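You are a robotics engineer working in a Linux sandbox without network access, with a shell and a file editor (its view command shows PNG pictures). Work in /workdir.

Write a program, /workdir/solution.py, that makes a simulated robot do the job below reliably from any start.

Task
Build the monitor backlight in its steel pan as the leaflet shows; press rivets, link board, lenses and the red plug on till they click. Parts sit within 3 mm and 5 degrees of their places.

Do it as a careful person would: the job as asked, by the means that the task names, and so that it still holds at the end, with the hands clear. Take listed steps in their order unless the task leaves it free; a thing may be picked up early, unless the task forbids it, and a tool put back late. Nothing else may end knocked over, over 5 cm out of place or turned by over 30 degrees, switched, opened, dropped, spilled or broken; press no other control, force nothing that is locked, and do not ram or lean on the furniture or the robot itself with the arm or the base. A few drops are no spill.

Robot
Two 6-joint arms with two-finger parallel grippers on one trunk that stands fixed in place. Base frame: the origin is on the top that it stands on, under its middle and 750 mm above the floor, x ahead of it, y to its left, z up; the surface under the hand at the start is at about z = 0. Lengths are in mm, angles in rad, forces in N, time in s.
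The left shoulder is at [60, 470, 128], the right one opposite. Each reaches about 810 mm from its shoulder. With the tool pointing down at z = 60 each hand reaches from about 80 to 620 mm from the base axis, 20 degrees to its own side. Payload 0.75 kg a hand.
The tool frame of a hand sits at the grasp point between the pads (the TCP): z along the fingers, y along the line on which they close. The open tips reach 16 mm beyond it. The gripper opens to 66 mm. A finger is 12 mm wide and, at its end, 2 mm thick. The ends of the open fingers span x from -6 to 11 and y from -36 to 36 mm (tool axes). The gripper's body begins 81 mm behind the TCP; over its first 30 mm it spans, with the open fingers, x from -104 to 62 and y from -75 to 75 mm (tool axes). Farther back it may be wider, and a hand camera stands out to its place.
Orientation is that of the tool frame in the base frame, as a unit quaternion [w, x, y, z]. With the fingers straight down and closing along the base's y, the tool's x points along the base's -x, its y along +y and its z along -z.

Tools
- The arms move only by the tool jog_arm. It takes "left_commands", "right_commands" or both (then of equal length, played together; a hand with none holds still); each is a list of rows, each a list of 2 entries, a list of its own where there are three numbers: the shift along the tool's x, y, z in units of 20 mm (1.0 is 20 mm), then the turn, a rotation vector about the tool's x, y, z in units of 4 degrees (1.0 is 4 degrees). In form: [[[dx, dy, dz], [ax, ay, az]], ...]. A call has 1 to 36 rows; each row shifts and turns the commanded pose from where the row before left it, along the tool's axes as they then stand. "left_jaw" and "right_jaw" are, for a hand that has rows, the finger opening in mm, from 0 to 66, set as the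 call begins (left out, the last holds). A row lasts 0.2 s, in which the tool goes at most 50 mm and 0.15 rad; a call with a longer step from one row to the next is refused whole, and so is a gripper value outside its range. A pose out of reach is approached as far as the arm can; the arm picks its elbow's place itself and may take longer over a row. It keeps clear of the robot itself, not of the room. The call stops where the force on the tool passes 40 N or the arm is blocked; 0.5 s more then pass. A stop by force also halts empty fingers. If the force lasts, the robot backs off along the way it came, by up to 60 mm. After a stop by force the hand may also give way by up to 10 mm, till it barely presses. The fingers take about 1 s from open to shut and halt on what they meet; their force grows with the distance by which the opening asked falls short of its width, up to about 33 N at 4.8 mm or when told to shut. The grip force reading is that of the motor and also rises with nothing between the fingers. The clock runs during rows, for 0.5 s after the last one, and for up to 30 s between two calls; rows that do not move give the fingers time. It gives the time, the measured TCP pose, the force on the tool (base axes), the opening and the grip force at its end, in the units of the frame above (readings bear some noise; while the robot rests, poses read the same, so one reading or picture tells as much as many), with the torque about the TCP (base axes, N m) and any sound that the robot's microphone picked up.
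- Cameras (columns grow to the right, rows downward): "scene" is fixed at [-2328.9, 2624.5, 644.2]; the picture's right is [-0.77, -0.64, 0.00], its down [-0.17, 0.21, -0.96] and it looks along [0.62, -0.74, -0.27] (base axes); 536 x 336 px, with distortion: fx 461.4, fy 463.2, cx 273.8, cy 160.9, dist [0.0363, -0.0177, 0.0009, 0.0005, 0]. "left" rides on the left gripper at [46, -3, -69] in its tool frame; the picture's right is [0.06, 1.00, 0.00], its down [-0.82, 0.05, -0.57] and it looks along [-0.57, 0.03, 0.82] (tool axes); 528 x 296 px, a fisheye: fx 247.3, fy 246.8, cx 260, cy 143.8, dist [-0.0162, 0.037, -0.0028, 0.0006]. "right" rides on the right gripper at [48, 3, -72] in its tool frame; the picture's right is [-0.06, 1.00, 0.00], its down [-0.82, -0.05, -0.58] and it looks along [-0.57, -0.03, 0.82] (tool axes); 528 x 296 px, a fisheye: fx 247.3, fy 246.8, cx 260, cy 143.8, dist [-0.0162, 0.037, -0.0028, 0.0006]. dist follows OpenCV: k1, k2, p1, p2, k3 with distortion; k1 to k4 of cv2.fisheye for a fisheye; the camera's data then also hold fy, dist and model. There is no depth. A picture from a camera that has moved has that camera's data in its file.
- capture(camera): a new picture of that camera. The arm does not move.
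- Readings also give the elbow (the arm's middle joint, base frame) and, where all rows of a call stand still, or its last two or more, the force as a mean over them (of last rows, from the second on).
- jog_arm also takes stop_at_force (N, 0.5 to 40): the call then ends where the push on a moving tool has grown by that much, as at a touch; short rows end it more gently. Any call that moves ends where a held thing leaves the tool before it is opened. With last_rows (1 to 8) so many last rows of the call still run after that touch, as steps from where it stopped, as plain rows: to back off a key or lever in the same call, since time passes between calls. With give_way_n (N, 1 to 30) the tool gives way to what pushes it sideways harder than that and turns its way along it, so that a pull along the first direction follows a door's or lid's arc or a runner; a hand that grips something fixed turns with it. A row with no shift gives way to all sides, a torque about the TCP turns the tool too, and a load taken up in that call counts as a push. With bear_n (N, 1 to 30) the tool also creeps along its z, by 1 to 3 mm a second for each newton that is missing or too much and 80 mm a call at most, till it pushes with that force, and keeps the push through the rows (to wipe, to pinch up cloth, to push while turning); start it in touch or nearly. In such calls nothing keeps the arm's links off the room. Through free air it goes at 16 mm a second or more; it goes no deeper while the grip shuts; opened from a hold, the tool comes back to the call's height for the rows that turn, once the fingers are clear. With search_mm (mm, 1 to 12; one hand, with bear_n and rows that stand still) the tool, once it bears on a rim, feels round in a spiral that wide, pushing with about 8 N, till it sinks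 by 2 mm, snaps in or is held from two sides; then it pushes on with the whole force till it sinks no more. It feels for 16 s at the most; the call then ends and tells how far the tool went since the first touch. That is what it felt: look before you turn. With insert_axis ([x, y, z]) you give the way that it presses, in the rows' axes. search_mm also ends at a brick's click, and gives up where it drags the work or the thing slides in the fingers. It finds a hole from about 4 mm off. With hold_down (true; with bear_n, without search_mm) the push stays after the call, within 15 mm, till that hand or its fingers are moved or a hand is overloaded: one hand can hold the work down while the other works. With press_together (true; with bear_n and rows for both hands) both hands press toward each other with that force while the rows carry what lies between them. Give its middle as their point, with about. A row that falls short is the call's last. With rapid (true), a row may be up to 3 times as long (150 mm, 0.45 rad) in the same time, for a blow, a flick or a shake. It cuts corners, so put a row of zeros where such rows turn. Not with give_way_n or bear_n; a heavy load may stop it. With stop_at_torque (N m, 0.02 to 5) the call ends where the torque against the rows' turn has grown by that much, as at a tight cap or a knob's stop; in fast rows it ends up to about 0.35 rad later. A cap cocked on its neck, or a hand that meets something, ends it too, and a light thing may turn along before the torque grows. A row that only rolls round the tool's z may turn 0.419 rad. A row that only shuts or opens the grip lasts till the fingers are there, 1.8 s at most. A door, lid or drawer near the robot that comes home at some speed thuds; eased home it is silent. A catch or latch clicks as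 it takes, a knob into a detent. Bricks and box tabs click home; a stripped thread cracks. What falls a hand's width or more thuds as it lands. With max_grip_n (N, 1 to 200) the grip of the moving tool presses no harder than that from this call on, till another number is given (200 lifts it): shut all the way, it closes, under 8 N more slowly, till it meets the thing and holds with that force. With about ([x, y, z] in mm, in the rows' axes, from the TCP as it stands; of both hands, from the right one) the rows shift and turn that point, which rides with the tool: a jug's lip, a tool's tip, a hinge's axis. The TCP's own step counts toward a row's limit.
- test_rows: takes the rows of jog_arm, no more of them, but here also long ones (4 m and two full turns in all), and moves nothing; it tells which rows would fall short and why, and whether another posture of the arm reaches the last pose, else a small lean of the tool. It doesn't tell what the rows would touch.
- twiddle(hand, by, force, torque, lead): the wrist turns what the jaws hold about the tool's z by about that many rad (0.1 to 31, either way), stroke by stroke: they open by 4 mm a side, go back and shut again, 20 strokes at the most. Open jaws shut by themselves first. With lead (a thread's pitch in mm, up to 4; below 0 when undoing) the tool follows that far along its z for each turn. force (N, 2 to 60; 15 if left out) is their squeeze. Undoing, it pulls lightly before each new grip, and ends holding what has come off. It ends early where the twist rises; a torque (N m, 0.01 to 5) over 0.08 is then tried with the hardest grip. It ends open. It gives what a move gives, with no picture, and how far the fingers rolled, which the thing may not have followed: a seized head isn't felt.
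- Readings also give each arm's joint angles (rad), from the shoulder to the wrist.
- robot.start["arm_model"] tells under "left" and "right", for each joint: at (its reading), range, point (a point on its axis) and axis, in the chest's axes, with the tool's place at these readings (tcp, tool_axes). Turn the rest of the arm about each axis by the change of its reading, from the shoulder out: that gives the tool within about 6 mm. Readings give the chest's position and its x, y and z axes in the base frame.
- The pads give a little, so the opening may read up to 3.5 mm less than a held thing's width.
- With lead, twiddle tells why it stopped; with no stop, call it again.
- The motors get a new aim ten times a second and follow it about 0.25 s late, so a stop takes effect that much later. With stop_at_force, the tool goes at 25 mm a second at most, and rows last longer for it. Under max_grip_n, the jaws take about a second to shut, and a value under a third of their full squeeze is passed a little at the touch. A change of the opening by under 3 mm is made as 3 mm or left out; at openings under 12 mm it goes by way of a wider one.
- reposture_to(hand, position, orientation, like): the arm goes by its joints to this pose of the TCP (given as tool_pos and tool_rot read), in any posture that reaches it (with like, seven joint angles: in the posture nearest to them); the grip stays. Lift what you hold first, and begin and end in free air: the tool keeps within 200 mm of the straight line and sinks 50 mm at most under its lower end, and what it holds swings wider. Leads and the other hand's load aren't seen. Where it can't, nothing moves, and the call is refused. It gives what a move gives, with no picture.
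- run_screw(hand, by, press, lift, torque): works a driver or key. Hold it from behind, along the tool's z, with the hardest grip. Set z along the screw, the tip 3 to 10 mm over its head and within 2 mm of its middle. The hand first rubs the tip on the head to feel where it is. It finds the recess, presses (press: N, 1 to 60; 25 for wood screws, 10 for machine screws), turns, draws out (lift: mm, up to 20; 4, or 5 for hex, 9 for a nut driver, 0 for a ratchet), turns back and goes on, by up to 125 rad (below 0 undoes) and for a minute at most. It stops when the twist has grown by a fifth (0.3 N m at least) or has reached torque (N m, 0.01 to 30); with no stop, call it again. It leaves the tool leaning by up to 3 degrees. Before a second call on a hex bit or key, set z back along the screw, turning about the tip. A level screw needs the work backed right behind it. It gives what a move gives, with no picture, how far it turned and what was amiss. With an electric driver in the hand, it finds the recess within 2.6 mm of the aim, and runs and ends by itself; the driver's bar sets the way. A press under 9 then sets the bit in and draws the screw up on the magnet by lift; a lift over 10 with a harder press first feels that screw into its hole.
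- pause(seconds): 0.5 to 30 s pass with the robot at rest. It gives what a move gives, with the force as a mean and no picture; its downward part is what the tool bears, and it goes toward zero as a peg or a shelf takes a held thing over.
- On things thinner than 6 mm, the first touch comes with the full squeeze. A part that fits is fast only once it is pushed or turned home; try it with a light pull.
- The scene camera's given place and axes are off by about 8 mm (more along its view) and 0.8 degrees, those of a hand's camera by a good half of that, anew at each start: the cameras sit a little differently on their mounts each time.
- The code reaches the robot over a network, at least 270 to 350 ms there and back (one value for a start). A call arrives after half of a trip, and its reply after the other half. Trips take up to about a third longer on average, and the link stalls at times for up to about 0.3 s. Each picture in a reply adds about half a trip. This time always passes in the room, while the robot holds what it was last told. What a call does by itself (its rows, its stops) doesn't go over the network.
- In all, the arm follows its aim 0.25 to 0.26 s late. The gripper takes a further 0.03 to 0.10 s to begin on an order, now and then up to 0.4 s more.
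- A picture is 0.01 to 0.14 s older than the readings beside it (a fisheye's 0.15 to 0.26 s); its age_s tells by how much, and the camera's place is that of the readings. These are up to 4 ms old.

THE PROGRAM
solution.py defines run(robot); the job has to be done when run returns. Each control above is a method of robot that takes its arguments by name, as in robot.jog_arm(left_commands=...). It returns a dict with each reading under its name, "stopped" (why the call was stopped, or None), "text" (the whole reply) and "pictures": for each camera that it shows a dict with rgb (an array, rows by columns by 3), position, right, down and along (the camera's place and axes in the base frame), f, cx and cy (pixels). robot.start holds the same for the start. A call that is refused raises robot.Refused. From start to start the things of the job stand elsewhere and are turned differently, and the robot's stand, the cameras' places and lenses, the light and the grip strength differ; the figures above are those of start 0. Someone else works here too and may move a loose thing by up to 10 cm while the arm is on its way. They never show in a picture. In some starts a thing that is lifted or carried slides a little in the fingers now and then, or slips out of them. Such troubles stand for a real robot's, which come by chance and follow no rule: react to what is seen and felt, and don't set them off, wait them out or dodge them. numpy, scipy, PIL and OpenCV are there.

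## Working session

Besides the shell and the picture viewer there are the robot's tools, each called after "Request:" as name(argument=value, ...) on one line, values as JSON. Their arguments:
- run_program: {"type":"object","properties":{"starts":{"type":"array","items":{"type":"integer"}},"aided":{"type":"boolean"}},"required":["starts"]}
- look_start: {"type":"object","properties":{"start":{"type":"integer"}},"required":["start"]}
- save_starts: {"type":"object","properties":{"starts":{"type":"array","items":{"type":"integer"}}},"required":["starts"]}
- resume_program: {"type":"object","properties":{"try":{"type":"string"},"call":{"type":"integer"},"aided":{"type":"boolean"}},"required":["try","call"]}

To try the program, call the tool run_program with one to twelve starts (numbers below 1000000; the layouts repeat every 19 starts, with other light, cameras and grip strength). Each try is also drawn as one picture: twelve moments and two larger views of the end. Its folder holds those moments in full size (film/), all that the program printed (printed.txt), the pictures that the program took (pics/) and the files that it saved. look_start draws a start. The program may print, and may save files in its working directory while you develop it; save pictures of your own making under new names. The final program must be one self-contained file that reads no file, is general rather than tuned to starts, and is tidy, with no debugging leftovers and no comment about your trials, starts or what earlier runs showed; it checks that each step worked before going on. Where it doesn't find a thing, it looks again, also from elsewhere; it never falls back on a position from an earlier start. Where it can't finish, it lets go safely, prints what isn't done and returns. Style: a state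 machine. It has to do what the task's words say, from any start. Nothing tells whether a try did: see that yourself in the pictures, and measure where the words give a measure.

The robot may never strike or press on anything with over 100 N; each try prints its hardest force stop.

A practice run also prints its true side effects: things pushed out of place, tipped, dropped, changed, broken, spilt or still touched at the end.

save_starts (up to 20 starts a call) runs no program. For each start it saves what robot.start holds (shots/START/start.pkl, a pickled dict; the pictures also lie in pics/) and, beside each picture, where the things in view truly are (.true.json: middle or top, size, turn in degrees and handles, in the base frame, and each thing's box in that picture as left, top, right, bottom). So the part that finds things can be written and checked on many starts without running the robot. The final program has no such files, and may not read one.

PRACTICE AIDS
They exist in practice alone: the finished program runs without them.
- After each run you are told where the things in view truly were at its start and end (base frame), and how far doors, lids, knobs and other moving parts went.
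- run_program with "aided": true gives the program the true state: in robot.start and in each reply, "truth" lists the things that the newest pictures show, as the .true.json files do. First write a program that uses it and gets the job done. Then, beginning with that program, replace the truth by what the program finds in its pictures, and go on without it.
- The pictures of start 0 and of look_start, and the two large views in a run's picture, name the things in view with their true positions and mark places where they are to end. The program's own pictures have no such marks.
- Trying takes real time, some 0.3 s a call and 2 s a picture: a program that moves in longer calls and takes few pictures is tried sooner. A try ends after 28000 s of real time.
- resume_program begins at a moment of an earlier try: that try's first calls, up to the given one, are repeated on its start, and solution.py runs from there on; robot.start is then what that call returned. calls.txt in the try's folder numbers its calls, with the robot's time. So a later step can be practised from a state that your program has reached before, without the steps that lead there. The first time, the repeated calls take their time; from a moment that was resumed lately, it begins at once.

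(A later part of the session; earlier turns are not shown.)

```bash
cd /workdir; cat src/k_job.py
```

```text
from j_work import *
# ---------------------------------------------------------------- the job


class State(Enum):
    CALIBRATE = auto()      # find the kit, and each arm's errors
    SURVEY = auto()         # look over the table for parts that are not known
    CHOOSE = auto()         # take the next seat, and a part for it or one that is in the way
    INSPECT = auto()        # look closely at that part
    GRASP = auto()
    LAY = auto()            # put it down on the board, to take it anew or to have it out of the way
    ALIGN = auto()          # hold it over its seat and measure both
    FIT = auto()            # feel it into its seat and push it home
    CHECK = auto()          # see that it has stayed there
    PRESS = auto()          # push it home with the fingertips
    AUDIT = auto()          # look over the whole build
    RECOVER = auto()        # after a move that was stopped or a part that slipped
    GIVE_UP = auto()
    FINISH = auto()


# How often a state may come up on the way to one seat.
PATIENCE = {State.CALIBRATE: 3, State.SURVEY: 6, State.CHOOSE: 24, State.INSPECT: 24, State.ALIGN: 14,
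            State.RECOVER: 10}
TAPS, ROUNDS, PRESSES, AUDITS = 5, 3, 2, 3
SWAY = np.array([(np.cos(a), np.sin(a), 0) for a in np.arange(13) * np.pi / 4] + [(0, 0, 0)])


class Job:
    def __init__(self, robot):
        self.cell = Cell(robot)
        self.seats = self.cell.seats
        self.seat = self.part = self.move = self.cord = None
        self.arm, self.pictures = self.cell.arms[0], []
        self.visits = dict.fromkeys(State, 0)
        self.rounds = self.presses = self.audits = 0

    def run(self, state=State.CALIBRATE):
        while state:
            self.visits[state] += 1
            if self.visits[state] > PATIENCE.get(state, np.inf):
                state = State.GIVE_UP
            try:
                state = getattr(self, state.name.lower())()
            except Interrupted as reason:
                print(f"{state.name.capitalize()} was interrupted: {reason}")
                state = {State.GIVE_UP: State.FINISH, State.FINISH: None}.get(state, State.RECOVER)
        undone = [seat.kind.name for seat in self.seats if not seat.part]
        print(f"Not done: {', '.join(undone)}." if undone else "The backlight is built.")

    @property
    def clicked(self):
        return self.cell.link.clicked

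    def shun(self):
        """Has the present part taken in another way next time."""
        if self.move and self.move.part is self.part:
            self.part.shunned.append((self.move.arm.side, self.move.pick))

    def calibrate(self):
        cell, self.pictures = self.cell, []
        for arm in cell.arms[::-1]:
            cell.park(arm)
        for arm in cell.arms:
            pictures = cell.calibrate(arm, 15 + 25 * (self.visits[State.CALIBRATE] - 1))
            cell.park(arm)
            if not pictures:
                return State.CALIBRATE
            self.pictures += pictures
        cell.floor = Ground([(KIT, np.eye(4))] + surroundings(cell.arms))
        return State.SURVEY

    def survey(self):
        cell, again = self.cell, self.visits[State.SURVEY] - 1
        spots = np.array(OVERVIEWS + WIDER_VIEWS * (again > 0)) + 35 * SWAY[3 * again % 8, :2] * (again > 0)
        pictures, self.pictures = self.pictures + cell.overviews(spots, 25 * (again % 3) * (-1) ** again), []
        if again > 2:
            cell.refuted = []
        cell.take_stock(pictures)
        return State.SURVEY if not again and any(cell.missing(kind) for kind in LOOKS) else State.CHOOSE

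    def choose(self):
        cell, self.presses = self.cell, 0
        self.seat = next((seat for seat in self.seats if not seat.part), None)
        if not self.seat:
            return State.AUDIT
        loose = [part for part in cell.parts if not part.seated]
        parts = ([part for part in loose if part.in_pan and len(part.shunned) < 4]
                 or [part for part in loose if part.kind is self.seat.kind])
        if not parts:
            return State.SURVEY
        self.part = min(parts, key=self.effort) if len(parts) > 1 else parts[0]
        return State.INSPECT

    def effort(self, part):
        if part.kind is not self.seat.kind:
            return -1.0
        move = plan_move(self.cell.arms, part, self.seat.place, self.cell.ground(part), stops=False)
        return min(move.cost if move else np.inf, 2 * REGRASP) + 2.0 * len(part.shunned)

    def inspect(self):
        cell, part, expected = self.cell, self.part, self.part.middle
        pictures = cell.close_views(part, (0, 0, 40, -40)[self.visits[State.INSPECT] % 4])
        if not cell.find_again(part, pictures):
            cell.doubt(part)
            cell.parts.remove(part)
            self.pictures = pictures
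            return State.SURVEY
        if norm(part.middle - expected) > 15:
            return State.INSPECT
        if part.kind is not self.seat.kind:
            if not part.in_pan:
                return State.CHOOSE
        elif self.seat.holds(part.place):
            if part.home or part.kind is BAR:
                return self.accept()
            if self.presses < PRESSES:
                return State.PRESS
        self.cord = cord_near(part, pictures)
        return State.GRASP

    def grasp(self):
        cell, part, ground = self.cell, self.part, self.cell.ground(self.part)
        wanted = part.kind is self.seat.kind
        goal = self.seat.place if wanted else next(s for s in self.seats if s.kind is part.kind).drawn
        move = self.move = plan_move(cell.arms, part, goal, ground, self.cord, direct=wanted)
        if not move:
            part.shunned.append((None, np.eye(4)))
            return State.CHOOSE
        arm = self.arm = move.arm
        note("plan", arm.side, move.final, move.cost, [round(np.arctan2(t[2, 0], -t[2, 2]) / DEG) for t in (move.pick, move.target @ move.grasp)], move.opening, move.target[:3, 3])
        cell.travel(arm, shifted(move.pick, 32 * EZ), jaw=move.opening + 10)
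        arm.lower(shifted(move.pick, 23 * EZ))
        place, fit = refine(part.kind, part.place, [cell.look(arm)], cell.things(part), (1.5, 1.5, 0.2, 0.01, 0.01, 0.05))
        note("pre", fit.support, fit.count, fit.twist[:3])
        if fit.support < 0.3:
            self.shun()
            return State.INSPECT
        part.place, move.pick = place, fit.motion @ move.pick
        for _ in range(3):
            arm.lower(shifted(move.pick, -0.2 * EZ), 13, touching=True, jaw=move.opening)
            off = log6(inv(arm.tip) @ move.pick)
            note("at", arm.tip[:3, 3] - move.pick[:3, 3])
            if norm(off[:3]) < 1.8:
                arm.jaws(0)
                break
        note("grip", arm.opening, move.width)
        if abs(arm.opening - (move.width - 1.2)) > 1.5:
            self.shun()
            if arm.opening < 3:
                cell.doubt(part)
            arm.jaws(move.opening)
            arm.rise(30)
            return State.INSPECT
        arm.load, arm.gripped, arm.hold = part, arm.opening, exp6(off * [1, 0, 1, 0, 1, 0]) @ inv(move.grasp)
        self.rounds, self.presses, cell.link.clicked, part.home = 0, 0, False, False
        return State.ALIGN if move.final else State.LAY

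    def lay(self):
        arm = self.arm
        tip = self.move.target @ inv(arm.hold)
        self.cell.travel(arm, shifted(tip, 20 * EZ))
        arm.lower(shifted(tip, 11 * EZ))
        arm.lower(shifted(tip, -0.5 * EZ), 4, touching=True)
        note("laid", arm.tip[:3, 3] - tip[:3, 3])
        self.let_go()
        return State.INSPECT

    def put_back(self):
        """Makes the place where the part was taken its target again."""
        move, arm = self.move, self.arm
        place = move.pick @ arm.hold
        sunk = self.cell.ground().gap(apply(place, self.part.kind.points), 0)
        move.final, move.target, move.release = False, shifted(place, max(-sunk, 0) * EZ), move.opening
        self.shun()
        return State.LAY

    def let_go(self):
        arm = self.arm
        arm.load.place, arm.load = arm.tip @ arm.hold, None
        arm.bear(0)
        arm.jaws(self.move.release)
        arm.rise(28)

    def align(self):
        cell, arm, seat = self.cell, self.arm, self.seat
        self.rounds += 1
        if self.rounds > ROUNDS:
            return self.put_back()
        tip = shifted(seat.like(self.move.target) @ inv(arm.hold), (seat.kind.entry + 6) * EZ)
        cell.travel(arm, shifted(tip, 9 * EZ))
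        arm.lower(tip)
        pictures = [cell.look(arm)]
        if seat.kind in (RIVET, PLUG) or self.rounds > 1:
            pictures += cell.watch(arm)
        seen = cell.see_load(arm, pictures)
        if min(seen, cell.see_seat(pictures, seat)) < 0.3:
            return State.ALIGN
        self.move.target = seat.like(self.part.place)
        tips, ground = shifted(self.move.target @ inv(arm.hold), 0.8 * seat.kind.engaged * EZ)[None], cell.ground()
        note("hand", rate_hand(arm, ground, tips), finger_gap(ground, tips, np.array([self.move.width]), 0))
        if not np.isfinite(strain(arm, tips)[0]) or min(ground.gap(spread_out(tips, BODY_POINTS), 3)[0],
                                                        finger_gap(ground, tips, np.array([self.move.width]), 0)[0] + 1) < 0:
            return self.put_back()
        return State.FIT

    def fit(self):
        arm, kind = self.arm, self.seat.kind
        tip, search, self.seat.tried = self.move.target @ inv(arm.hold), Search(kind.capture), True
        for _ in range(TAPS):
            aim = search.best()
            arm.lower(shifted(tip, (*aim, kind.engaged - 1.5)), kind.entry - kind.engaged + 4, touching=True)
            landed = arm.tip[:3, 3] - tip[:3, 3]
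            note("tap", aim, landed)
            if self.push(tip[2, 3]):
                self.let_go()
                return State.CHECK
            search.missed(landed[:2])
        return State.ALIGN

    def push(self, level):
        """Pushes the held part harder and harder while it is in its seat. Gives whether it is."""
        arm, kind = self.arm, self.seat.kind
        amiss = (self.seat.drawn - self.seat.place)[:3, 3] * (1, 1, 0) * (kind is RIVET)
        for force, sway in ((11, 0),) if kind is BAR else ((16, 0), (23, 0), (13, 2.5), (32, 0)):
            if self.clicked or kind is BAR and arm.tip[2, 3] < level + 1:
                return True
            arm.bear(force, amiss + sway * SWAY if sway else SWAY[-1:])
            note("push", force, arm.tip[:3, 3] - (self.move.target @ inv(arm.hold))[:3, 3], self.clicked)
            if arm.tip[2, 3] - level > (kind.entry + kind.engaged) / 2 and not self.clicked:
                return False
        return True

    def check(self):
        cell, part = self.cell, self.part
        part.place, part.home = self.seat.like(part.place), self.clicked
        if part.home:
            return self.accept()
        if part.kind is BAR or self.presses >= PRESSES:
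            return State.INSPECT
        place, fit = refine(part.kind, part.place, [cell.look(self.arm)], cell.things(part),
                            (0.7, 0.7, 0.7, 0.01, 0.01, 0.01))
        note("after", fit.support, fit.count, fit.twist[:3], part.home)
        if fit.support < 0.55 or not self.seat.holds(place):
            return State.INSPECT
        part.place = place
        return State.PRESS

    def accept(self):
        """The part is home in its seat."""
        part, place = self.part, self.seat.like(self.part.place)
        part.place = place @ exp6(log6(inv(place) @ part.place) * [1, 1, 0, 0, 0, 1])
        part.seated, self.seat.part, self.cell.link.clicked = True, part, False
        self.visits = dict.fromkeys(State, 0)
        return State.CHOOSE

    def press(self):
        cell, part, kind = self.cell, self.part, self.part.kind
        self.presses += 1
        top = np.r_[part.place[:2, 3], self.seat.place[2, 3] + kind.points[:, 2].max()]
        headings, leans = (v.ravel() for v in np.meshgrid(np.arange(24) * np.pi / 12, np.array([0, -15, -30]) * DEG))
        rotations = pointing(headings, leans)
        tips = pose(top - 4.95 * rotations[..., 0] * (leans < 0)[:, None], rotations)
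        costs = np.array([rate_hand(arm, cell.ground(), tips) + 2 * (leans < 0) for arm in cell.arms])
        side, best = np.unravel_index(costs.argmin(), costs.shape)
        if not np.isfinite(costs[side, best]):
            return State.INSPECT
        arm, tip = cell.arms[side], tips[best]
        self.arm = arm
        cell.travel(arm, shifted(tip, 22 * EZ), jaw=7)
        arm.lower(shifted(tip, 13 * EZ))
        arm.lower(shifted(tip, (kind.engaged - 1.5) * EZ), 5, touching=True)
        note("poke", arm.tip[:3, 3] - tip[:3, 3])
        for force in (23, 32):
            if not self.clicked and arm.tip[2, 3] > tip[2, 3] - 2.5:
                arm.bear(force)
                note("poke", force, arm.tip[:3, 3] - tip[:3, 3], self.clicked)
        arm.bear(0)
        arm.rise(14)
        arm.rise(16, jaw=40)
        return State.CHECK

    def audit(self):
        cell, self.audits = self.cell, self.audits + 1
        pictures = cell.overviews(((0, -60), (0, 55)))
        for seat in self.seats if self.audits <= AUDITS else ():
            part = seat.part
            if any(other.on is seat for other in self.seats):
                continue
            if not best_views(pictures, part.middle, 1):
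                pictures += cell.close_views(part)
            place, fit = refine(part.kind, part.place, best_views(pictures, part.middle, 2), cell.things(part),
                                (1, 1, 0.7, 0.01, 0.01, 0.01))
            note("audit", part.kind.name, fit.support, fit.count, fit.twist[:3])
            if fit.support < 0.25 or not seat.holds(place):
                self.seat, self.part, seat.part, part.seated = seat, part, None, False
                return State.INSPECT
        return State.FINISH

    def recover(self):
        cell, arm, part = self.cell, self.arm, self.part
        if cell.floor is None:
            return State.CALIBRATE
        cell.link.call("pause", seconds=0.6)
        if arm.load and self.clicked:
            self.let_go()
        elif arm.slipped:
            part.place, arm.load = dropped(part.kind, arm.tip @ arm.hold, cell.ground()), None
        for each in cell.arms:
            if each.tip[2, 3] < TRAVEL - 5:
                if not each.load:
                    each.jaws(each.opening + 5)
                each.rise(TRAVEL - each.tip[2, 3])
        if arm.load:
            return State.ALIGN if self.move.final else State.LAY
        if part not in cell.parts or part.seated:
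            return State.CHOOSE
        if self.clicked and part.kind is self.seat.kind:
            return State.CHECK
        self.shun()
        return State.INSPECT

    def give_up(self):
        if self.arm.load:
            self.put_back()
            self.lay()
        return State.FINISH

    def finish(self):
        for arm in self.cell.arms:
            self.cell.park(arm)


def run(robot):
    Job(robot).run()
```

```bash
cd /workdir; cat src/g_parts.py src/h_plan.py
```

```text
from f_cell import *
# ---------------------------------------------------------------- the parts and how they can be held

STEEPEST, FLATTEST = 43 * DEG, -53 * DEG        # how far the hand can lean before it meets the table


def finger_points(depths=(0, 2, 4.5, 7.5, 11, 15, 20, 26, 33, 40)):
    """Points on both shut fingers, and the way in which each moves as they open."""
    one = np.array([(x, y, -d) for d in depths for y in (0.1 * d, 1.6 + 0.445 * d)
                    for x in np.linspace(-4.95 - 0.356 * d, 4.95 + 0.196 * d, 4)])
    points = np.r_[one, one * [1, -1, 1]]
    return points, np.repeat([0.5 * EY, -0.5 * EY], len(one), 0)


def body_points():
    """Points on the rest of the hand and the wrist, from between the fingers' ends."""
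    rows = [(26, -60, 55), (-35, -66, 55), (20, -88, 78), (-40, -88, 78), (50, -83, 11), (61, -95, 11),
            (-107, -112, 35), (-118, -130, 35), (-80, -155, 35), (20, -115, 78), (-40, -115, 78)]
    rows += [(x, z, 50) for x in (-45, 45) for z in (-170, -240)]
    return np.array([(x, y, z) for x, z, half in rows for y in np.linspace(-half, half, 2 + half // 13)], float)


(FINGER_POINTS, FINGER_WAYS), BODY_POINTS = finger_points(), body_points()
BODY = [Solid(BODY_POINTS, "finger", False)]
HAND = Solid(np.r_[BODY_POINTS, FINGER_POINTS + FINGER_WAYS * 66], "finger", False)


class Kind:
    """A kind of part.

    turns: the turns about its z that leave it looking the same (0 for any);
    rests: the turns about its x at which it lies still on a table;
    entry: how far above its seat it is clear of it; engaged: how far above it it stays till it is pressed;
    capture: by how much it may miss its seat and still slide in.
    """

    def __init__(self, name, solids, count, turns, rests, entry=0.0, engaged=0.0, capture=0.0):
        self.name, self.solids, self.count, self.turns = name, solids, count, turns
        self.entry, self.engaged, self.capture = entry, engaged, capture
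        self.points = np.vstack([np.linspace(a, b, 2 + int(norm(b - a) / 3))
                                 for s in solids for a, b in s.points[s.edges[s.sharp, :2]]] + [s.points for s in solids])
        self.points = self.points[np.unique(self.points.round(1), axis=0, return_index=True)[1]]
        self.middle = (self.points.min(0) + self.points.max(0)) / 2
        self.reach = np.linalg.norm(self.points - self.middle, axis=1).max()
        self.rests = [self.lying(about(0, angle * DEG)) for angle in rests]
        self.grasps, self.widths, self.costs = np.zeros((0, 4, 4)), np.zeros(0), np.zeros(0)

    def lying(self, rotation):
        """Its pose with this rotation, its middle over the origin and its lowest point at height 0."""
        middle = rotation @ self.middle
        return pose((-middle[0], -middle[1], -(self.points @ rotation[2]).min()), rotation)

    def allow(self, heading, width, across, heights, leans, cost=0.0, deepest=4.0, at=0.0, avoid=(), floors=None):
        """Adds grasps on two faces width apart. Each goes as deep as the table and the part itself let it."""
        frame = about(2, heading)
        patch = np.array([(at + x, 0, z) for x in np.linspace(-across, across, 13)
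                          for z in np.linspace(*heights, 15)]) @ frame.T
        fingers_open = FINGER_POINTS + FINGER_WAYS * (width + 2.5)
        for lean in leans:
            rotation = pointing(heading, lean * DEG)
            under = [rest for rest in (self.rests if floors is None else floors) if rest[2, :3] @ rotation[:, 2] < -0.6]
            options = []
            for side in np.arange(-4, 4.1, 1.0):
                for depth in np.arange(deepest, -5, -0.5):
                    tip = pose(patch.mean(0) + rotation @ (side, 0, depth), rotation)
                    points = apply(tip, fingers_open)
                    if (all(apply(rest, points)[:, 2].min() > 1.2 for rest in under)
                            and all(solid.distance(points).min() > 0.9 for solid in self.solids + list(avoid))):
                        x, _, z = apply(inv(tip), patch).T
                        covered = np.mean((z < -0.7) & (x < 4.2 - 0.196 * z) & (x > -4.2 + 0.356 * z))
                        options.append((0.15 / (covered + 0.01) + 0.03 * abs(side), len(options), tip))
                        break
            if options and min(options)[0] < 1.6:
                self.grasps = np.r_[self.grasps, [min(options)[2]]]
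                self.widths, self.costs = np.r_[self.widths, width], np.r_[self.costs, cost + min(options)[0]]

    def equals(self, place):
        """The poses that look the same as this one; of a round part that lies, those with a level y."""
        if self.turns:
            return place @ turned(2, np.arange(self.turns) * 2 * np.pi / self.turns)
        level = np.arctan2(place[2, 1], place[2, 0])
        return place @ turned(2, level + np.arange(24) * np.pi / 12)


PAN = Kind("pan", pan_shape(), 1, 1, ())
BAR = Kind("light bar", bar_shape(), 2, 1, (0,), 6.3, 0.0, 0.8)
RIVET = Kind("rivet", rivet_shape(), 2, 0, (90, 180), 7.0, 3.7, 0.6)
LINK = Kind("link board", link_shape(), 1, 2, (0, 63.4, 105), 5.6, 1.1, 1.0)
LENS = Kind("lens", lens_shape(), 6, 0, (0, 90, 180), 3.1, 1.2, 1.6)
PLUG = Kind("plug", plug_shape(), 1, 1, (90, -90, 180), 6.8, 3.8, 0.9)
CORD_ROOT = Solid([(x, 2.2 * np.cos(t), 6.35 + 2.2 * np.sin(t)) for x in (8.9, 16) for t in np.arange(8) * np.pi / 4],
                  "red")


def list_grasps():
    every, upper = range(-180, 180, 10), range(-90, 91, 10)
    for heading in (np.pi / 2, -np.pi / 2):
        for at in (18.0, -37.0):
            BAR.allow(heading, 18.4, 4, (0, 3), range(-20, 21, 10), 0.2 * (at < 0), 2.8, at * np.sign(heading), floors=[])
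            BAR.allow(heading, 18.4, 4, (0, 3), [0], 1.5, 0.9, at * np.sign(heading), floors=[])
    for kind, width, heights in ((RIVET, 11.6, (0.3, 8.7)), (LENS, 16.8, (0.3, 7.0))):
        kind.allow(0, width, 0, heights, every,
                   floors=[np.eye(4)] + [rest @ turned(2, a) for rest in kind.rests for a in (np.pi / 2, -np.pi / 2)])
    LINK.allow(0, 10.8, 9, (2, 9.7), range(-40, 41, 10))
    LINK.allow(np.pi / 2, 18.2, 5.3, (2, 9.7), upper, 0.3,
               floors=[rest @ turned(2, a) for rest in LINK.rests for a in (0, np.pi)])
    for heading in (0, np.pi):
        PLUG.allow(heading, 11.0, 8.9, (0, 12.7), range(-40, 41, 10), avoid=[CORD_ROOT], floors=[np.eye(4)])
        PLUG.allow(heading + np.pi / 2, 17.8, 5.5, (0, 12.7), every, avoid=[CORD_ROOT], floors=[np.eye(4)] + PLUG.rests)


list_grasps()


class Part:
    def __init__(self, kind, place, seated=False):
        self.kind, self.place, self.seated = kind, place, seated
        self.home = False           # it has clicked
        self.shunned = []           # (hand, pose of the fingers) of the grasps that went wrong

    @property
    def middle(self):
        return apply(self.place, self.kind.middle)

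    @property
    def thing(self):
        return self.kind.solids, self.place

    @property
    def in_pan(self):
        return bool(np.all(np.abs(apply(self.place, self.kind.points)[:, :2]) < (68, 115), 1).any())


class Seat:
    """Where a part belongs, on the part in another seat."""

    def __init__(self, kind, on, position, part=None):
        self.kind, self.on, self.position, self.part = kind, on, position, part
        self.tried = False          # a part has been brought here

    @property
    def place(self):
        place = self.on.part.place @ pose(self.position)
        return place if place[0, 0] > 0 else place @ turned(2, np.pi)

    @property
    def drawn(self):
        """Its pose if all that bears it sat exactly as drawn."""
        return self.on.drawn @ pose(self.position) if self.on else self.part.place

    def like(self, place):
        """The seat's pose, turned about its z to be as near to this pose as the part's shape allows."""
        between = self.place[:3, :3].T @ place[:3, :3]
        turn = np.arctan2(between[1, 0] - between[0, 1], between[0, 0] + between[1, 1])
        return self.place @ turned(2, turn - wrap(turn, 2 * np.pi / self.kind.turns) if self.kind.turns else turn)

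    def holds(self, place):
        """Whether a part with this pose is in the seat, pressed home or not."""
        off = inv(self.like(place)) @ place
        corners = apply(off, self.kind.points) - self.kind.points
        return bool(np.linalg.norm(corners[:, :2], axis=1).max() < 2.6 and corners[:, 2].min() > -2.6
                    and corners[:, 2].max() < max(self.kind.engaged + 1.7, 2.6))


def list_seats(pan):
    """The seats in the leaflet's order; of the lenses, those that are hardest to reach come first."""
    jig = Seat(PAN, None, (0, 0, 0), pan)
    bars = [Seat(BAR, jig, (x, 0, BAR_LEVEL)) for x in (RIB_X, -RIB_X)]
    link = Seat(LINK, jig, (0, BLADE_Y, 25))
    return (bars + [Seat(RIVET, bar, (0, BOSS_Y, 3)) for bar in bars] + [link]
            + [Seat(LENS, bar, (0, y, 3)) for y in LED_YS for bar in bars] + [Seat(PLUG, link, (0, 0, 9.8))])
from g_parts import *
# ---------------------------------------------------------------- planning grasps and ways

TRAVEL = 58.0           # the fingertips' height between places
WALL = -575.0           # how far to the right the upper arm may swing
REGRASP = 4.0           # the cost of putting a part down on the way
SPOTS = [(-120, y) for y in range(-250, 131, 50)] + [(x, y) for x in (-60, 0, 60, 110) for y in (-165, -210, -280)]
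PLUG_SPOTS = [(40, 148), (80, 148), (115, 145), (110, 110), (115, 70), (115, 40)]


class Ground:
    """The height of things as seen from above, in cells of a millimetre, also widened by some margins."""
    CORNER, SIZE = np.array([-420, -660]), np.array([800, 1320])

    def __init__(self, things=(), under=None):
        self.heights = np.zeros(self.SIZE, np.float32) if under is None else under.heights.copy()
        self.widened = {}
        for solids, place in things:
            for solid in solids:
                self.add(solid, place)

    def add(self, solid, place):
        corners = apply(place, solid.points)[:, :2] - self.CORNER
        low, high = (np.clip(v, 0, self.SIZE).astype(int) for v in (corners.min(0), corners.max(0) + 2))
        xs, ys = (np.arange(low[k], high[k]) + self.CORNER[k] for k in (0, 1))
        top, bottom = np.full((len(xs), len(ys)), np.inf), -np.inf
        for plane in solid.planes:
            normal = place[:3, :3] @ plane[:3]
            level = normal @ place[:3, 3] - plane[3] - normal[0] * xs[:, None] - normal[1] * ys
            if normal[2] > -1e-4:
                top = np.minimum(top, level / max(normal[2], 1e-4))
            else:
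                bottom = np.maximum(bottom, level / normal[2])
        patch = self.heights[low[0]:high[0], low[1]:high[1]]
        patch[:] = np.maximum(patch, np.where(top >= bottom, top, 0))

    def height(self, points, margin=0):
        if margin not in self.widened:
            disc = cv2.getStructuringElement(cv2.MORPH_ELLIPSE, (2 * abs(margin) + 1,) * 2)
            self.widened[margin] = (cv2.dilate if margin > 0 else cv2.erode)(self.heights, disc)
        cells = np.clip((points[..., :2] - self.CORNER + 0.5).astype(int), 0, self.SIZE - 1)
        return self.widened[margin][cells[..., 0], cells[..., 1]]

    def gap(self, points, margin):
        """How high the lowest of the points is above what lies within the margin of it."""
        return (points[..., 2] - self.height(points, margin)).min(-1)


def surroundings(arms):
    """Room that is not the hands': the leaflet and cartons behind the kit, the wall, and the robot's stand."""
    leaflet = Solid([(x, y, z) for x, z in ((168, 0), (380, 0), (380, 292)) for y in (-216, 236)], "white")
    things = [([leaflet, box((255, 380), (-660, 660), (0, 90), "any"), box((-420, 380), (-660, -620), (0, 900), "any"),
                box((-130, 150), (345, 660), (0, 85), "any")], np.eye(4))]
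    for arm in arms:
        x, y, _ = arm.shoulder
        things.append(([box((x - 105, x + 105), (y - 105, y + 105), (0, 50), "any"),
                        box((x - 70, x + 70), (y - 70, y + 70), (0, 175), "any"),
                        box((-100, 90), (-470, 470), (0, 30), "any"), box((-60, 45), (-70, 70), (0, 900), "any")],
                       arm.base))
    return things


def raised(tips, height=TRAVEL):
    return shifted(tips, np.maximum(height - tips[..., 2, 3], 12)[..., None] * EZ)


def strain(arm, tips):
    """How awkward these poses are for the arm; infinite where it cannot take them."""
    q = arm.joints_for(tips)
    corner = apply(arm.base, arm.shoulder + 300 * np.sin(q[..., 1, None]) * about(2, arm.sign * q[..., 0])[..., 0])
    cost = (3 * np.maximum(0.95 - q[..., 2], 0) + 3 * np.maximum(0.6 - q[..., 4], 0)
            + 3 * np.maximum(q[..., 4] - 1.95, 0) + 0.12 * q[..., 3] ** 2 + 0.04 * q[..., 5] ** 2
            + 0.03 * np.maximum(WALL + 20 - corner[..., 1], 0))
    return np.where(np.all((q > JOINT_LOW) & (q < JOINT_HIGH), -1) & (corner[..., 1] > WALL), cost, np.inf)


def rate_hand(arm, ground, tips):
    """The cost of coming straight down to each of these poses, leaving aside what the fingers meet."""
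    costs = np.full(tips.shape[:-2], np.inf)
    lean = np.arctan2(tips[..., 2, 0], -tips[..., 2, 2])
    able = (lean < STEEPEST) & (lean > FLATTEST) & (np.abs(tips[..., 2, 1]) < 0.3)
    some = tips[able]
    above = raised(some)
    cost = np.maximum(strain(arm, some), strain(arm, above)) + 0.7 * lean[able] ** 2 + 20 * some[:, 2, 1] ** 2
    cost[np.abs(arm.joints_for(some) - arm.joints_for(above)).max(-1, initial=0) > 0.6] = np.inf
    near = np.isfinite(cost)
    gap = ground.gap(spread_out(some[near], BODY_POINTS), 8)
    cost[near] += np.where(gap > 3, 0.06 * np.maximum(18 - gap, 0), np.inf)
    costs[able] = cost
    return costs


def finger_gap(ground, tips, openings, margin):
    return ground.gap(spread_out(tips, FINGER_POINTS + FINGER_WAYS * openings[..., None, None]), margin)


class Options:
    """For each grasp of a part that lies in a given way: its cost to one arm, and the best pose of the fingers."""

    def __init__(self, arm, kind, place, ground, fingers_too=True, own=None, cord=None):
        tips = kind.equals(place)[:, None] @ kind.grasps
        costs = rate_hand(arm, ground, tips)
        openings = np.broadcast_to(kind.widths + 7, costs.shape).copy()
        able = np.isfinite(costs)
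        if fingers_too and able.any():
            some, shut, cost = tips[able], openings[able] - 7, costs[able]
            cost += np.where(finger_gap(ground, some, shut, 1) > 0.3, 0, np.inf)
            tried = []
            for spare, price in ((13, 0.0), (9, 0.15), (6, 0.4)):
                tried.append(price + np.where(finger_gap(own or ground, some, shut + spare, 1) > 0.3, 0, np.inf)
                             + 0.6 * (finger_gap(ground, some, shut + spare, 3) < 0.3)
                             + sum(0.1 * np.clip(-finger_gap(cord, some, shut + gap, 2), 0, 12)
                                   for gap in (2, spare) if cord))
            costs[able], openings[able] = cost + np.min(tried, 0), shut + np.array([13, 9, 6])[np.argmin(tried, 0)]
        best = costs.argmin(0), np.arange(len(kind.grasps))
        self.costs, self.tips, self.openings, self.place = costs[best], tips[best], openings[best], place


class Move:
    """One carry: which arm takes the part how, and where it leaves it."""

    def __init__(self, arm, part, grasp, start, end, final, cost):
        self.arm, self.part, self.final, self.cost = arm, part, final, cost
        self.grasp, self.width = part.kind.grasps[grasp], part.kind.widths[grasp]
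        self.pick, self.opening, self.release = start.tips[grasp], start.openings[grasp], end.openings[grasp]
        self.target = end.tips[grasp] @ inv(self.grasp)


def spare_places(kind, ground):
    """Ways to lay a part down on free spots of the board; the plug's cord is to point away from the pan."""
    places = []
    for spot in PLUG_SPOTS if kind is PLUG else SPOTS:
        for rest in kind.rests:
            upright = not kind.turns and abs(rest[2, 2]) > 0.9
            for turn in [0] if upright else np.arange(12) * np.pi / 6:
                place = pose((*spot, BOARD_TOP), about(2, turn)) @ rest
                if (ground.height(apply(place, kind.points), 13).max() < BOARD_TOP + 0.5
                        and (kind is not PLUG or place[0, 0] > -0.1)):
                    places.append(place)
    return places


def plan_move(arms, part, seat, ground, cord=None, direct=True, stops=True):
    """The first carry on the cheapest way to the seat, with stops on the board where one grasp will not do."""
    kind, own = part.kind, Ground([part.thing], ground)
    starts = [Options(arm, kind, part.place, ground, own=own, cord=cord) for arm in arms]
    ends = [Options(arm, kind, seat, ground) for arm in arms]
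    first = np.array([start.costs for start in starts]) + kind.costs
    for side, tip in part.shunned:
        for row, arm, start in zip(first, arms, starts):
            row += (arm.side == side) * 2.0 * (np.abs(start.tips[:, :3, :3] - tip[:3, :3]).max((1, 2)) < 0.4)
    last = np.array([end.costs for end in ends])
    total = first + last + (0 if direct else np.inf)
    a, g = np.unravel_index(total.argmin(), total.shape)
    move = Move(arms[a], part, g, starts[a], ends[a], True, total[a, g])
    places = spare_places(kind, ground) if stops and move.cost > REGRASP + 1 else []
    if places:
        halts = [[Options(arm, kind, place, ground, False) for arm in arms] for place in places]
        costs = np.array([[option.costs for option in halt] for halt in halts])
        onward = (costs + kind.costs + last).min((1, 2))
        for _ in range(2):
            arriving = (costs + onward[:, None, None] + REGRASP).min(0)
            onward = np.minimum(onward, (costs + kind.costs + arriving).min((1, 2)))
        far = np.array([0.002 * norm(place[:3, 3] - part.middle) for place in places])
        total = first + costs + (onward + far)[:, None, None] + REGRASP
        s, a, g = np.unravel_index(total.argmin(), total.shape)
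        if total[s, a, g] < move.cost:
            move = Move(arms[a], part, g, starts[a], halts[s][a], False, total[s, a, g])
    return move if np.isfinite(move.cost) else None


class Search:
    """Where a seat is likeliest to be, given the taps that missed it."""
    STEP = 0.2

    def __init__(self, capture):
        xs = np.arange(-4, 4.01, self.STEP)
        self.offsets, self.capture = np.stack(np.meshgrid(xs, xs), -1), capture
        squares = np.sum(self.offsets ** 2, -1)
        self.odds = np.exp(-0.5 * squares / 0.5 ** 2) + 0.06 * np.exp(-0.5 * squares / 1.4 ** 2)

    def best(self):
        hits = cv2.GaussianBlur(self.odds, (0, 0), np.hypot(0.5 * self.capture, 0.4) / self.STEP)
        return self.offsets[np.unravel_index(hits.argmax(), hits.shape)]

    def missed(self, offset):
        self.odds *= 1 - 0.92 / (1 + (np.linalg.norm(self.offsets - offset, axis=-1) / self.capture) ** 6)
```

```bash
cd /workdir; cat lg.sh; cat dev.py | head -150
```

```text
# lg.sh run start fromword towords : condensed log
awk -v a="$3" -v b="$4" '$0~a{f=1} b!=""&&$0~b{f=0} f' runs/$1_start$2/log.txt | grep -v "^CHOOSE\|    pan \|    hand \|cord end\|    load ([^0]\|load (0, [13]\|load (0, 0, [-3]" | sed -e 's/  */ /g; s/\[ /[/g; s/ \]/]/g; s/ cpu [0-9.]*//; s/ t=[0-9.]*//; s/ False$//' | awk '/^[A-Z][A-Z]/{printf "\n%s",$0;next}{printf " |%s",$0}' | cut -c1-${W:-420}; echo
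import sys; sys.path.insert(0,'/workdir/src'); sys.path.insert(0,'/workdir')
import glob,os,importlib
globals().update({k:v for k,v in vars(importlib.import_module(os.path.basename(sorted(glob.glob('/workdir/src/[a-z]_*.py'))[-1])[:-3])).items() if not k.startswith('__')})
import pickle,time,io
np.set_printoptions(suppress=True,linewidth=190,precision=2)
KINDS={k.name:k for k in (PAN,BAR,RIVET,LINK,LENS,PLUG)}; KINDS['bar']=BAR
class Spy:
    """counts and records calls, reports sounds and stops"""
    def __init__(s,robot,n=0,record=False):
        s._r=robot; s.n=n; s.start=robot.start; s.Refused=robot.Refused; s.truth=robot.start.get('truth'); s.clock=0; s.rec=open('replies.pkl','wb') if record else None; s.events=[]
    def __getattr__(s,name):
        def f(**k):
            try: r=getattr(s._r,name)(**k)
            except s.Refused as e: print('   REFUSED',name,e); s.events.append(f'refused@{s.n}'); raise
            s.n+=1
            if name!='capture': s.clock=r.get('clock')
            if r.get('truth'): s.truth=r['truth']
            if s.rec:
                d=dict(r); d['pictures']={c:{**p,'rgb':cv2.imencode('.png',np.asarray(p['rgb']))[1]} for c,p in (r.get('pictures') or {}).items()}; pickle.dump((s.n,name,k,d),s.rec); s.rec.flush()
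            ex={k:v for k,v in r.items() if not k.startswith(('left','right','chest')) and k not in('stopped','text','clock','pictures','taken','truth') and v}
            if ex or r['stopped']:
                print(f'   [call {s.n}]',r['stopped'] or '',ex or '')
                if r['stopped'] or ex!={'heard':'snap'}: s.events.append(f"{str(r['stopped'] or ex.get('heard') or ex)[:28]}@{s.n}")
            return r
        return f
def replies(d):
    h=open(d+'/replies.pkl','rb'); out=[]
    while True:
        try: out.append(pickle.load(h))
        except Exception: return out
class Replay:
    class Refused(Exception): pass
    def __init__(s,d,n): s.R=[e for e in replies(d) if e[0]>n]; s.start={}
    def __getattr__(s,name):
        def f(**k):
            while True:
                n,nm,_,r=s.R.pop(0)
                if nm==name: break
                print('   (replay skips',n,nm,')')
            r['pictures']={c:{**p,'rgb':cv2.imdecode(p['rgb'],1)} for c,p in r['pictures'].items()}; return r
        return f
class Dumper(pickle.Pickler):
    def persistent_id(s,o):
        if isinstance(o,Spy): return 'robot'
        if isinstance(o,Kind): return o.name
        if o is BODY: return 'BODY'
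        if o is FINGER: return 'F1'
        if o is OTHER_FINGER: return 'F2'
        for k in KINDS.values():
            if o is k.solids: return 'S'+k.name
    def reducer_override(s,o):
        if type(o) is Picture:
            d=dict(vars(o)); d.pop('yuv'); d['rgb']=d['rgb'].astype(np.float16); return _pic,(),d,None,None,_setpic
        if type(o) is Ground:
            import zlib; return _ground,(zlib.compress(o.heights.tobytes(),1),)
        return NotImplemented
def _pic(): return Picture.__new__(Picture)
def _setpic(p,d): p.hiding=[]; p.__dict__.update(d); p.rgb=p.rgb.astype(np.float32); p.tint(1)
def _ground(b):
    import zlib; g=Ground(); g.heights=np.frombuffer(zlib.decompress(b),np.float32).reshape(g.SIZE).copy(); return g
def save(o,f): 
    with open(f,'wb') as h: Dumper(h).dump(o)
def load(f,robot=None):
    class L(pickle.Unpickler):
        def persistent_load(s,i): return robot if i=='robot' else BODY if i=='BODY' else FINGER if i=='F1' else OTHER_FINGER if i=='F2' else KINDS[i] if i in KINDS else KINDS[i[1:]].solids
    return L(open(f,'rb')).load()
def mark(cell,o=None):
    n=cell.link.robot.n; save(cell if o is None else o,f'at{n}.pkl'); print(f'== call {n} t={cell.link.robot.clock}')
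def layout(s):
    import lay
    T=lay.things(s%19); O=np.array([t['centre'] for t in T if 'pan' in t['name']][0],float); O[2]=0
    return [(k,np.array(t['centre'])-O,t) for t in T for k,n in ((RIVET,'rivet'),(LINK,'link'),(LENS,'lens'),(PLUG,'plug')) if n in t['name']]
def show(arm,tag='',ref=None):
    t=arm.tip; print(tag,(t[:3,3]-(0 if ref is None else ref[:3,3])).round(2),'w',arm.opening,'F',arm.reading('wrist_force'))
def crop(p,centre,half=40,scale=6,gain=1.0,things=None,gamma=1.0):
    u,v=p.project(np.array(centre,float)); hx,hy=(half,half) if np.isscalar(half) else half
    M=np.array([[scale,0,(hx-u)*scale],[0,scale,(hy-v)*scale]],float)
    im=cv2.warpAffine(p.rgb[...,::-1].copy(),M,(int(2*hx*scale),int(2*hy*scale)),flags=cv2.INTER_CUBIC)
    im=np.clip(255*(np.clip(im*gain,0,255)/255)**gamma,0,255).astype(np.uint8)
    if things:
        pts=edge_points(p,things,4/scale)[0]; eye=p.frame[:3,3]
        near=cast(eye,unit(pts-eye),list(things)+p.riders())[0]; pts=pts[near*(np.linalg.norm(pts-eye,axis=1)-.6)<1]
        for x,y in p.project(pts)@M[:,:2].T+M[:,2]:
            if 0<=x<im.shape[1]-1 and 0<=y<im.shape[0]-1: im[int(round(y)),int(round(x))]=(0,255,0)
    return im
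def grid(ims,cols,out='/workdir/v/a.png'):
    ims=list(ims)
    while len(ims)%cols: ims.append(ims[0]*0)
    cv2.imwrite(out,np.vstack([np.hstack(ims[i:i+cols]) for i in range(0,len(ims),cols)]))
def ortho(p,z,xs,ys,scale=5,gamma=.8,things=None):
    X,Y=np.meshgrid(np.arange(xs[1],xs[0],-1/scale),np.arange(ys[1],ys[0],-1/scale),indexing='ij')
    px=p.project(np.stack([X,Y,0*X+z],-1)); im=p.sample(px,p.rgb)[...,::-1]*p.inside(px)[...,None]
    im=np.ascontiguousarray(np.clip(255*(np.clip(im,0,255)/255)**gamma,0,255).astype(np.uint8))
    for y in np.arange(np.ceil(ys[0]/10)*10,ys[1],10):
        u=int((ys[1]-y)*scale); cv2.line(im,(u,0),(u,8),(0,0,255)); cv2.putText(im,str(int(y)),(u-10,20),0,.35,(0,0,255))
    return im
WHERE=[None]
def start_number(): return int((WHERE[0] or os.getcwd()).split('start')[-1].split('_')[0])
def origin():
    import lay
    return np.array([t['centre'] for t in lay.things(start_number()%19) if 'pan' in t['name']][0],float)*[1,1,0]
def true_of(c,part,near=None):
    """(true middle - believed middle, true tilt, true yaw) from the newest picture's truth"""
    word={'link board':'link','light bar':'bar'}.get(part.kind.name,part.kind.name); near=part.middle if near is None else near
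    T=[t for t in c.link.robot.truth or [] if word in t['name'] and 'centre' in t]
    if not T: return None
    t=min(T,key=lambda t:norm(t['centre']-origin()-near)); return t['centre']-origin()-near,t.get('tilt'),t.get('yaw')
def surveys():
    fs=glob.glob('/workdir/runs/019_start*/at41.pkl')+glob.glob('/workdir/runs/020_start*/at41.pkl')+glob.glob('/workdir/runs/027_start*/at41.pkl')
    return sorted(((int(f.split('start')[1].split('/')[0]),f) for f in fs),key=lambda e:e[0]%19)
_layout=layout
def layout(s):
    extra={9:[(LENS,np.array([106,-106,12.]),{'yaw':0}),(RIVET,np.array([94,-66,13.]),{'yaw':48})],10:[(LENS,np.array([104,-34,12.]),{'yaw':0})],15:[(RIVET,np.array([141,-118,13.]),{'yaw':13})],16:[(RIVET,np.array([95,-102,13.]),{'yaw':-9})]}
    return _layout(s)+extra.get(s%19,[])

import functools
@functools.lru_cache(None)
def _origin(s):
    import lay
    return np.array([t['centre'] for t in lay.things(s%19) if 'pan' in t['name']][0],float)*[1,1,0]
def origin(): return _origin(start_number())
SHORT=dict(CALIBRATE='',SURVEY='S',CHOOSE='',INSPECT='i',GRASP='g',LAY='L',ALIGN='a',FIT='f',CHECK='c',PRESS='P',AUDIT='A',RECOVER='R',GIVE_UP='X',FINISH='.')
TRAIL=[]
def hook(saving=True,until=None):
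    for st in State:
        def wrapped(job,st=st,f=getattr(Job,st.name.lower())):
            r=job.cell.link.robot; t0=time.process_time()
            if until and until(job,st): raise SystemExit
            if saving and st not in (State.CALIBRATE,State.SURVEY,State.CHOOSE): save((job,st),f'ck{r.n}_{st.name}.pkl')
            print(f"{st.name} {job.part.kind.name if job.part and st not in (State.CHOOSE,State.SURVEY) else ''} n={r.n} t={r.clock}",flush=True); TRAIL.append(SHORT[st.name])
            out=f(job)
            if st is State.CHOOSE and out is State.INSPECT: TRAIL.append(' '+{BAR:'B',RIVET:'R',LINK:'K',LENS:'L',PLUG:'P'}[job.part.kind]+':')
            if st in (State.INSPECT,State.ALIGN,State.CHECK) and job.part:
                p=job.part; e=true_of(job.cell,p); print('    belief',p.middle.round(1),'tilt',round(np.arccos(np.clip(p.place[2,2],-1,1))/DEG),'truth',e and e[0].round(1),e and e[1],f'cpu {time.process_time()-t0:.1f}')
            if st is State.SURVEY: print('    parts',*[f"{p.kind.name[:4]}({p.middle[0]:.0f},{p.middle[1]:.0f})" for p in job.cell.parts if not p.seated],f'cpu {time.process_time()-t0:.1f}')
            return out
        setattr(Job,st.name.lower(),wrapped)
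    _push=Job.push
    def push(job,level):
        ok=_push(job,level)
        if not ok: TRAIL.append('-')
        return ok
    Job.push=push
def harness(robot,ck=None,until=None):
    import traceback
    out=sys.stdout; sys.stdout=open('log.txt','w'); t0=time.time(); err=''
    robot=Spy(robot,int(os.path.basename(ck)[2:].split('_')[0]) if ck else 0,True); hook(True,until)
    try:
        if ck: job,st=load(ck,robot); job.run(st)
        else: job=Job(robot); job.run()
```

```bash
cd /workdir; W=170 bash lg.sh 029 57 "^INSPECT plug" "^ZZZ" | head -120
```

```text
INSPECT plug n=761 | seen plug [52.21 139.64 14.03] 0.97 0.83 [0.03 -1. 0.08] | seen plug [32.17 138.06 15.65] 0.74 -0.12 [0.75 0.42 0.52] | belief [52.2 139.6 14.] tilt 
GRASP plug n=767 | plan left False 11.93 [16, 20] 30.8 [117.95 40. 12.5] | pre 0.84 81 [0.13 -0.05 -0.11] | at [0.78 -0.74 2.71] | at [-0.38 0.57 -0.49] | grip 16.9 17.8
LAY plug n=779 | laid [1.9 0.75 0.13]
INSPECT plug n=789 | seen plug [121.74 44.42 16.] 0.96 0.01 [-0.99 -0.12 -0.04] | seen plug [132.2 42.22 12.64] 0.8 -0.1 [-0.8 0.58 -0.12] | belief [121.7 44.4 16.] tilt 
GRASP plug n=793 | plan left False 10.69 [-33, -30] 30.8 [117.95 145. 12.5] | pre 0.4 120 [0.19 0.09 -0.14] | at [0.58 -0.74 2.79] | at [-1.25 0.22 2.01] | at [1.38 -0.74
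INSPECT plug n=809 | seen plug [123.36 44.32 13.03] 0.97 -0.03 [-0.85 0.52 0.07] | seen plug [122.65 63.17 12.68] 0.45 -0.58 [0.64 -0.76 -0.04] | belief [123.4 44.3 13.] 
GRASP plug n=813 | plan left True 5.27 [36, -50] 30.8 [-0.29 91.82 35.07] | pre 0.17 108 [-0.18 0.3 -0.]
INSPECT plug n=818 | seen plug [124.52 43.93 13.8] 0.96 0.21 [-0.97 -0.19 0.12] | seen plug [134.07 43.62 13.71] 0.7 -0.16 [-0.97 0.04 -0.23] | belief [124.5 43.9 13.8] t
GRASP plug n=822 | plan left True 5.01 [33, -50] 30.8 [-0.29 91.82 35.07] | pre 0.23 102 [0.11 0.81 0.01]
INSPECT plug n=827 | seen plug [125.31 43.91 14.76] 0.96 0.21 [-1. 0.06 0.05] | seen plug [134.07 43.37 13.52] 0.65 -0.13 [-0.98 0.04 -0.18] | belief [125.3 43.9 14.8] ti
GRASP plug n=831 | plan right True 5.68 [-47, 40] 30.8 [-0.29 91.82 35.07] | pre 0.47 98 [0.08 0.34 -0.1] | at [-0.38 0.47 0.69] | grip 16.9 17.8
ALIGN plug n=842 | watch 3.4 62.96 0.0 180 [0.15 -0.87 -0.47] 0.29 | load (0, 0, 0) 0.38 199 [-0.37 -0.29 0.74] [-0.01 -14.02 -1.39] [0.12 0.07 0.14] | bearer 0.91 449 [-
LAY plug n=851 | laid [-0.56 0.3 -0.53]
INSPECT plug n=861 | seen plug [129.85 46.45 12.65] 0.94 0.22 [-0.62 -0.77 0.16] | seen plug [129.72 63.73 13.57] 0.76 0.07 [0.86 -0.52 -0.03] | belief [129.9 46.4 12.7] 
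GRASP plug n=865 | plan right True 4.52 [-41, 40] 30.8 [-0.3 91.72 35.04] | pre 0.44 96 [0.18 0.13 -0.05] | at [0.98 1.87 6.8] | at [1.24 0.53 6.73] | at [-0.58 0.34 6.56
INSPECT plug n=881 | seen plug [118.01 46.24 12.3] 0.96 0.07 [-0.09 -1. -0.03] | seen plug [117.38 56.59 14.82] 0.78 0.09 [0.85 -0.52 -0.05] | seen plug [131.06 45.41 11.
GRASP plug n=885 | plan right True 4.99 [-52, 40] 30.8 [-0.3 91.72 35.04] | pre 0.37 84 [-0.17 0.73 0.01] | at [1.23 0.07 2.19] | at [-0.5 -0.11 0.31] | grip 12.2 17.8
INSPECT plug n=899 | seen plug [113.81 54.4 14.31] 0.94 0.2 [-0.6 -0.8 0.03] | seen plug [116.17 68.71 11.86] 0.88 0.1 [0.65 -0.76 -0.09] | belief [113.8 54.4 14.3] tilt 
GRASP plug n=903 | plan right True 4.18 [38, -50] 30.8 [-0.3 91.72 35.04] | pre 0.39 89 [-0.32 0.04 -0.] | at [-0.87 1.3 6.67] | at [1.19 0.49 6.59] | at [0.49 -0.24 6.77
INSPECT plug n=919 | seen plug [100.56 61.52 12.52] 0.95 -0.04 [-1. -0.05 0.03] | seen plug [101.26 73.43 12.46] 0.69 -0.14 [0.39 -0.92 -0.09] | seen plug [114.99 53. 13.
GRASP plug n=923 | plan right True 6.61 [38, -50] 30.8 [-0.3 91.72 35.04] | pre 0.29 83 [0.29 -0.01 -0.01]
INSPECT plug n=928 | seen plug [103.92 58.75 14.97] 0.96 0.18 [-0.98 -0.14 0.11] | seen plug [96.8 46.32 13.01] 0.54 -0.43 [-0.45 0.89 0.11] | belief [103.9 58.7 15.] til
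GRASP plug n=934 | plan left False 13.34 [4, 10] 30.8 [117.95 40. 12.5] | pre 0.38 112 [-0.18 -0.04 0.01] | at [0.41 -0.71 3.6] | at [0.46 0.83 3.89] | at [-0.02 -0.68 3.
INSPECT plug n=950 | seen plug [117.11 77.06 12.24] 0.97 0.04 [-0.99 -0.01 0.11] | seen plug [104.28 82.7 12.43] 0.54 -0.42 [0.91 -0.42 -0.05] | seen plug [103.46 59.72 1
INSPECT plug n=954 | seen plug [118.23 78.67 14.63] 0.96 0.04 [-0.99 -0.14 -0.01] | seen plug [128.98 77.89 13.46] 0.72 -0.12 [-0.78 -0.62 -0.07] | belief [118.2 78.7 14.
GRASP plug n=958 | plan left False 13.12 [-21, -20] 30.8 [117.95 145. 12.5] | pre 0.35 116 [-0.07 0.9 0.01] | at [-0.12 -0.15 -0.16] | grip 12.2 17.8
INSPECT plug n=969 | seen plug [121.17 79.96 13.89] 0.96 -0.06 [-0.97 -0.22 -0.04] | seen plug [129.17 78.14 13.55] 0.74 -0.05 [-0.9 -0.42 -0.14] | belief [121.2 80. 13.9
GRASP plug n=973 | plan left False 12.56 [32, 30] 30.8 [117.95 145. 12.5] | pre 0.29 110 [0.62 0.2 -0.]
INSPECT plug n=978 | seen plug [134.57 66.61 13.89] 0.91 -0.14 [-0.67 0.73 -0.1] | seen plug [124.18 70.28 18.28] 0.43 -0.42 [0.1 -0.1 -0.99] | seen plug [122.08 78.6 14.
SURVEY n=982 | seen plug [137.06 63.36 14.73] 0.87 0.05 [-0.85 0.51 0.1] | seen plug [126.78 69.7 17.35] 0.55 -0.38 [0.03 -0.08 -1.] | seen plug [93.76 15.28 16.14] 0.45 
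INSPECT plug n=1002 | seen plug [124.57 81.32 13.3] 0.81 0.36 [0.09 0.99 0.1] | seen plug [129.55 64.97 13.2] 0.42 -0.35 [0.48 0.88 0.02] | belief [124.6 81.3 13.3] tilt 
INSPECT plug n=1006 | seen plug [123.24 80.77 13.3] 0.0 -0.67 [0.17 0.98 0.13] | belief [124.6 81.3 13.3] tilt 84 truth [10.4 -35.3 3.7] 60
SURVEY n=1010 | seen plug [138.02 35.46 13.54] 0.81 -0.02 [-0.37 0.93 -0.02] | seen plug [151.53 31.75 17.06] 0.51 0.06 [-0. -0.06 -1.] | seen plug [128.13 31.54 17.12] 0
SURVEY n=1050 | seen plug [140.37 41.89 11.65] 0.9 0.11 [-0.97 -0.07 0.22] | seen plug [152.84 34.94 16.81] 0.37 -0.01 [-0.14 0.01 -0.99] | seen plug [134.49 26.72 15.89]
INSPECT plug n=1090 | seen plug [139.62 42.56 14.5] 0.96 0.14 [-0.95 -0.14 0.29] | seen plug [154.42 36.23 15.97] 0.58 0.04 [-0.02 -0.03 -1.] | belief [139.6 42.6 14.5] t
GRASP plug n=1094 | plan left True 3.1 [-33, 40] 30.8 [-0.3 91.72 35.04] | pre 0.43 100 [0.01 0.85 0.04] | at [0.38 0.52 -0.85] | grip 18.7 17.8
INSPECT plug n=1105 | seen plug [139.39 44.57 14.95] 0.95 0.12 [-0.85 -0.45 0.29] | seen plug [151.26 36.25 12.95] 0.88 0.03 [-0.72 0.68 -0.09] | belief [139.4 44.6 15.] 
GRASP plug n=1109 | plan right False 11.6 [-33, -50] 30.8 [117.95 40. 12.5] | pre 0.27 92 [0.68 -0.16 -0.]
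INSPECT plug n=1116 | seen plug [136.41 40.26 11.74] 0.96 -0.07 [-0.39 -0.92 0.11] | seen plug [136.4 57.02 17.23] 0.66 0.15 [0.03 0.04 -1.] | belief [139.4 44.6 15.] til
SURVEY n=1120 | seen plug [139.97 43.44 11.38] 0.92 0.09 [-0.94 -0.35 0.03] | seen plug [139.58 57.99 15.81] 0.51 0.08 [0.01 -0.01 -1.] | seen plug [119.2 -1.04 20.62] 0.
INSPECT plug n=1158 | seen plug [138.99 40.26 12.54] 0.96 0.01 [-0.98 -0.14 0.12] | seen plug [137.12 24.9 17.69] 0.59 -0.06 [-0.01 0.21 -0.98] | belief [139. 40.3 12.5] 
GRASP plug n=1162 | plan left True 4.65 [33, -50] 30.8 [-0.3 91.72 35.04] | pre 0.17 102 [-0.41 0.52 0.01]
INSPECT plug n=1167 | seen plug [147.36 24.6 12.94] 0.95 0.11 [-0.87 0.49 0.05] | seen plug [131.17 18.21 19.93] 0.58 -0.15 [0.16 0.29 -0.94] | seen plug [140.02 40.41 10
INSPECT plug n=1171 | seen plug [147.43 27.98 14.69] 0.95 0.27 [-0.97 0.01 0.23] | seen plug [161.78 24.85 9.18] 0.9 0.24 [-0.68 -0.26 0.68] | belief [147.4 28. 14.7] til
GRASP plug n=1175 | plan left True 3.14 [-36, 40] 30.8 [-0.3 91.72 35.04] | pre 0.27 105 [0.14 0.33 0.04]
INSPECT plug n=1180 | seen plug [151.47 43.51 18.43] 0.58 -0.15 [-0.18 -0.03 -0.98] | seen plug [147.27 21.97 13.98] 0.37 -0.17 [-0.17 0.98 0.07] | belief [147.4 28. 14.7
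SURVEY n=1184 | seen plug [151.11 43.39 18.89] 0.67 -0.17 [-0.19 -0.04 -0.98] | seen plug [75.25 56.81 27.91] 0.37 -0.24 [-0.1 0.1 -0.99] | seen plug [148.34 60.59 17.66]
SURVEY n=1224 | seen plug [150.05 47.19 12.39] 0.89 0.01 [-0.83 -0.55 -0.04] | seen plug [156.4 29.82 19.25] 0.38 0.19 [0.04 0.24 -0.97] | seen plug [159.08 49.32 17.05] 
INSPECT plug n=1264 | seen plug [150.87 43.97 12.56] 0.96 0.11 [-1. 0.05 0.02] | seen plug [163.64 31.27 13.53] 0.78 0.26 [-0.29 -0.11 -0.95] | belief [150.9 44. 12.6] ti
GRASP plug n=1268 | plan left False 11.14 [-29, -30] 30.8 [117.95 40. 12.5] | pre 0.2 137 [0.1 0.39 0.01]
GIVE_UP plug n=1273
FINISH plug n=1273 |Not done: plug.
```

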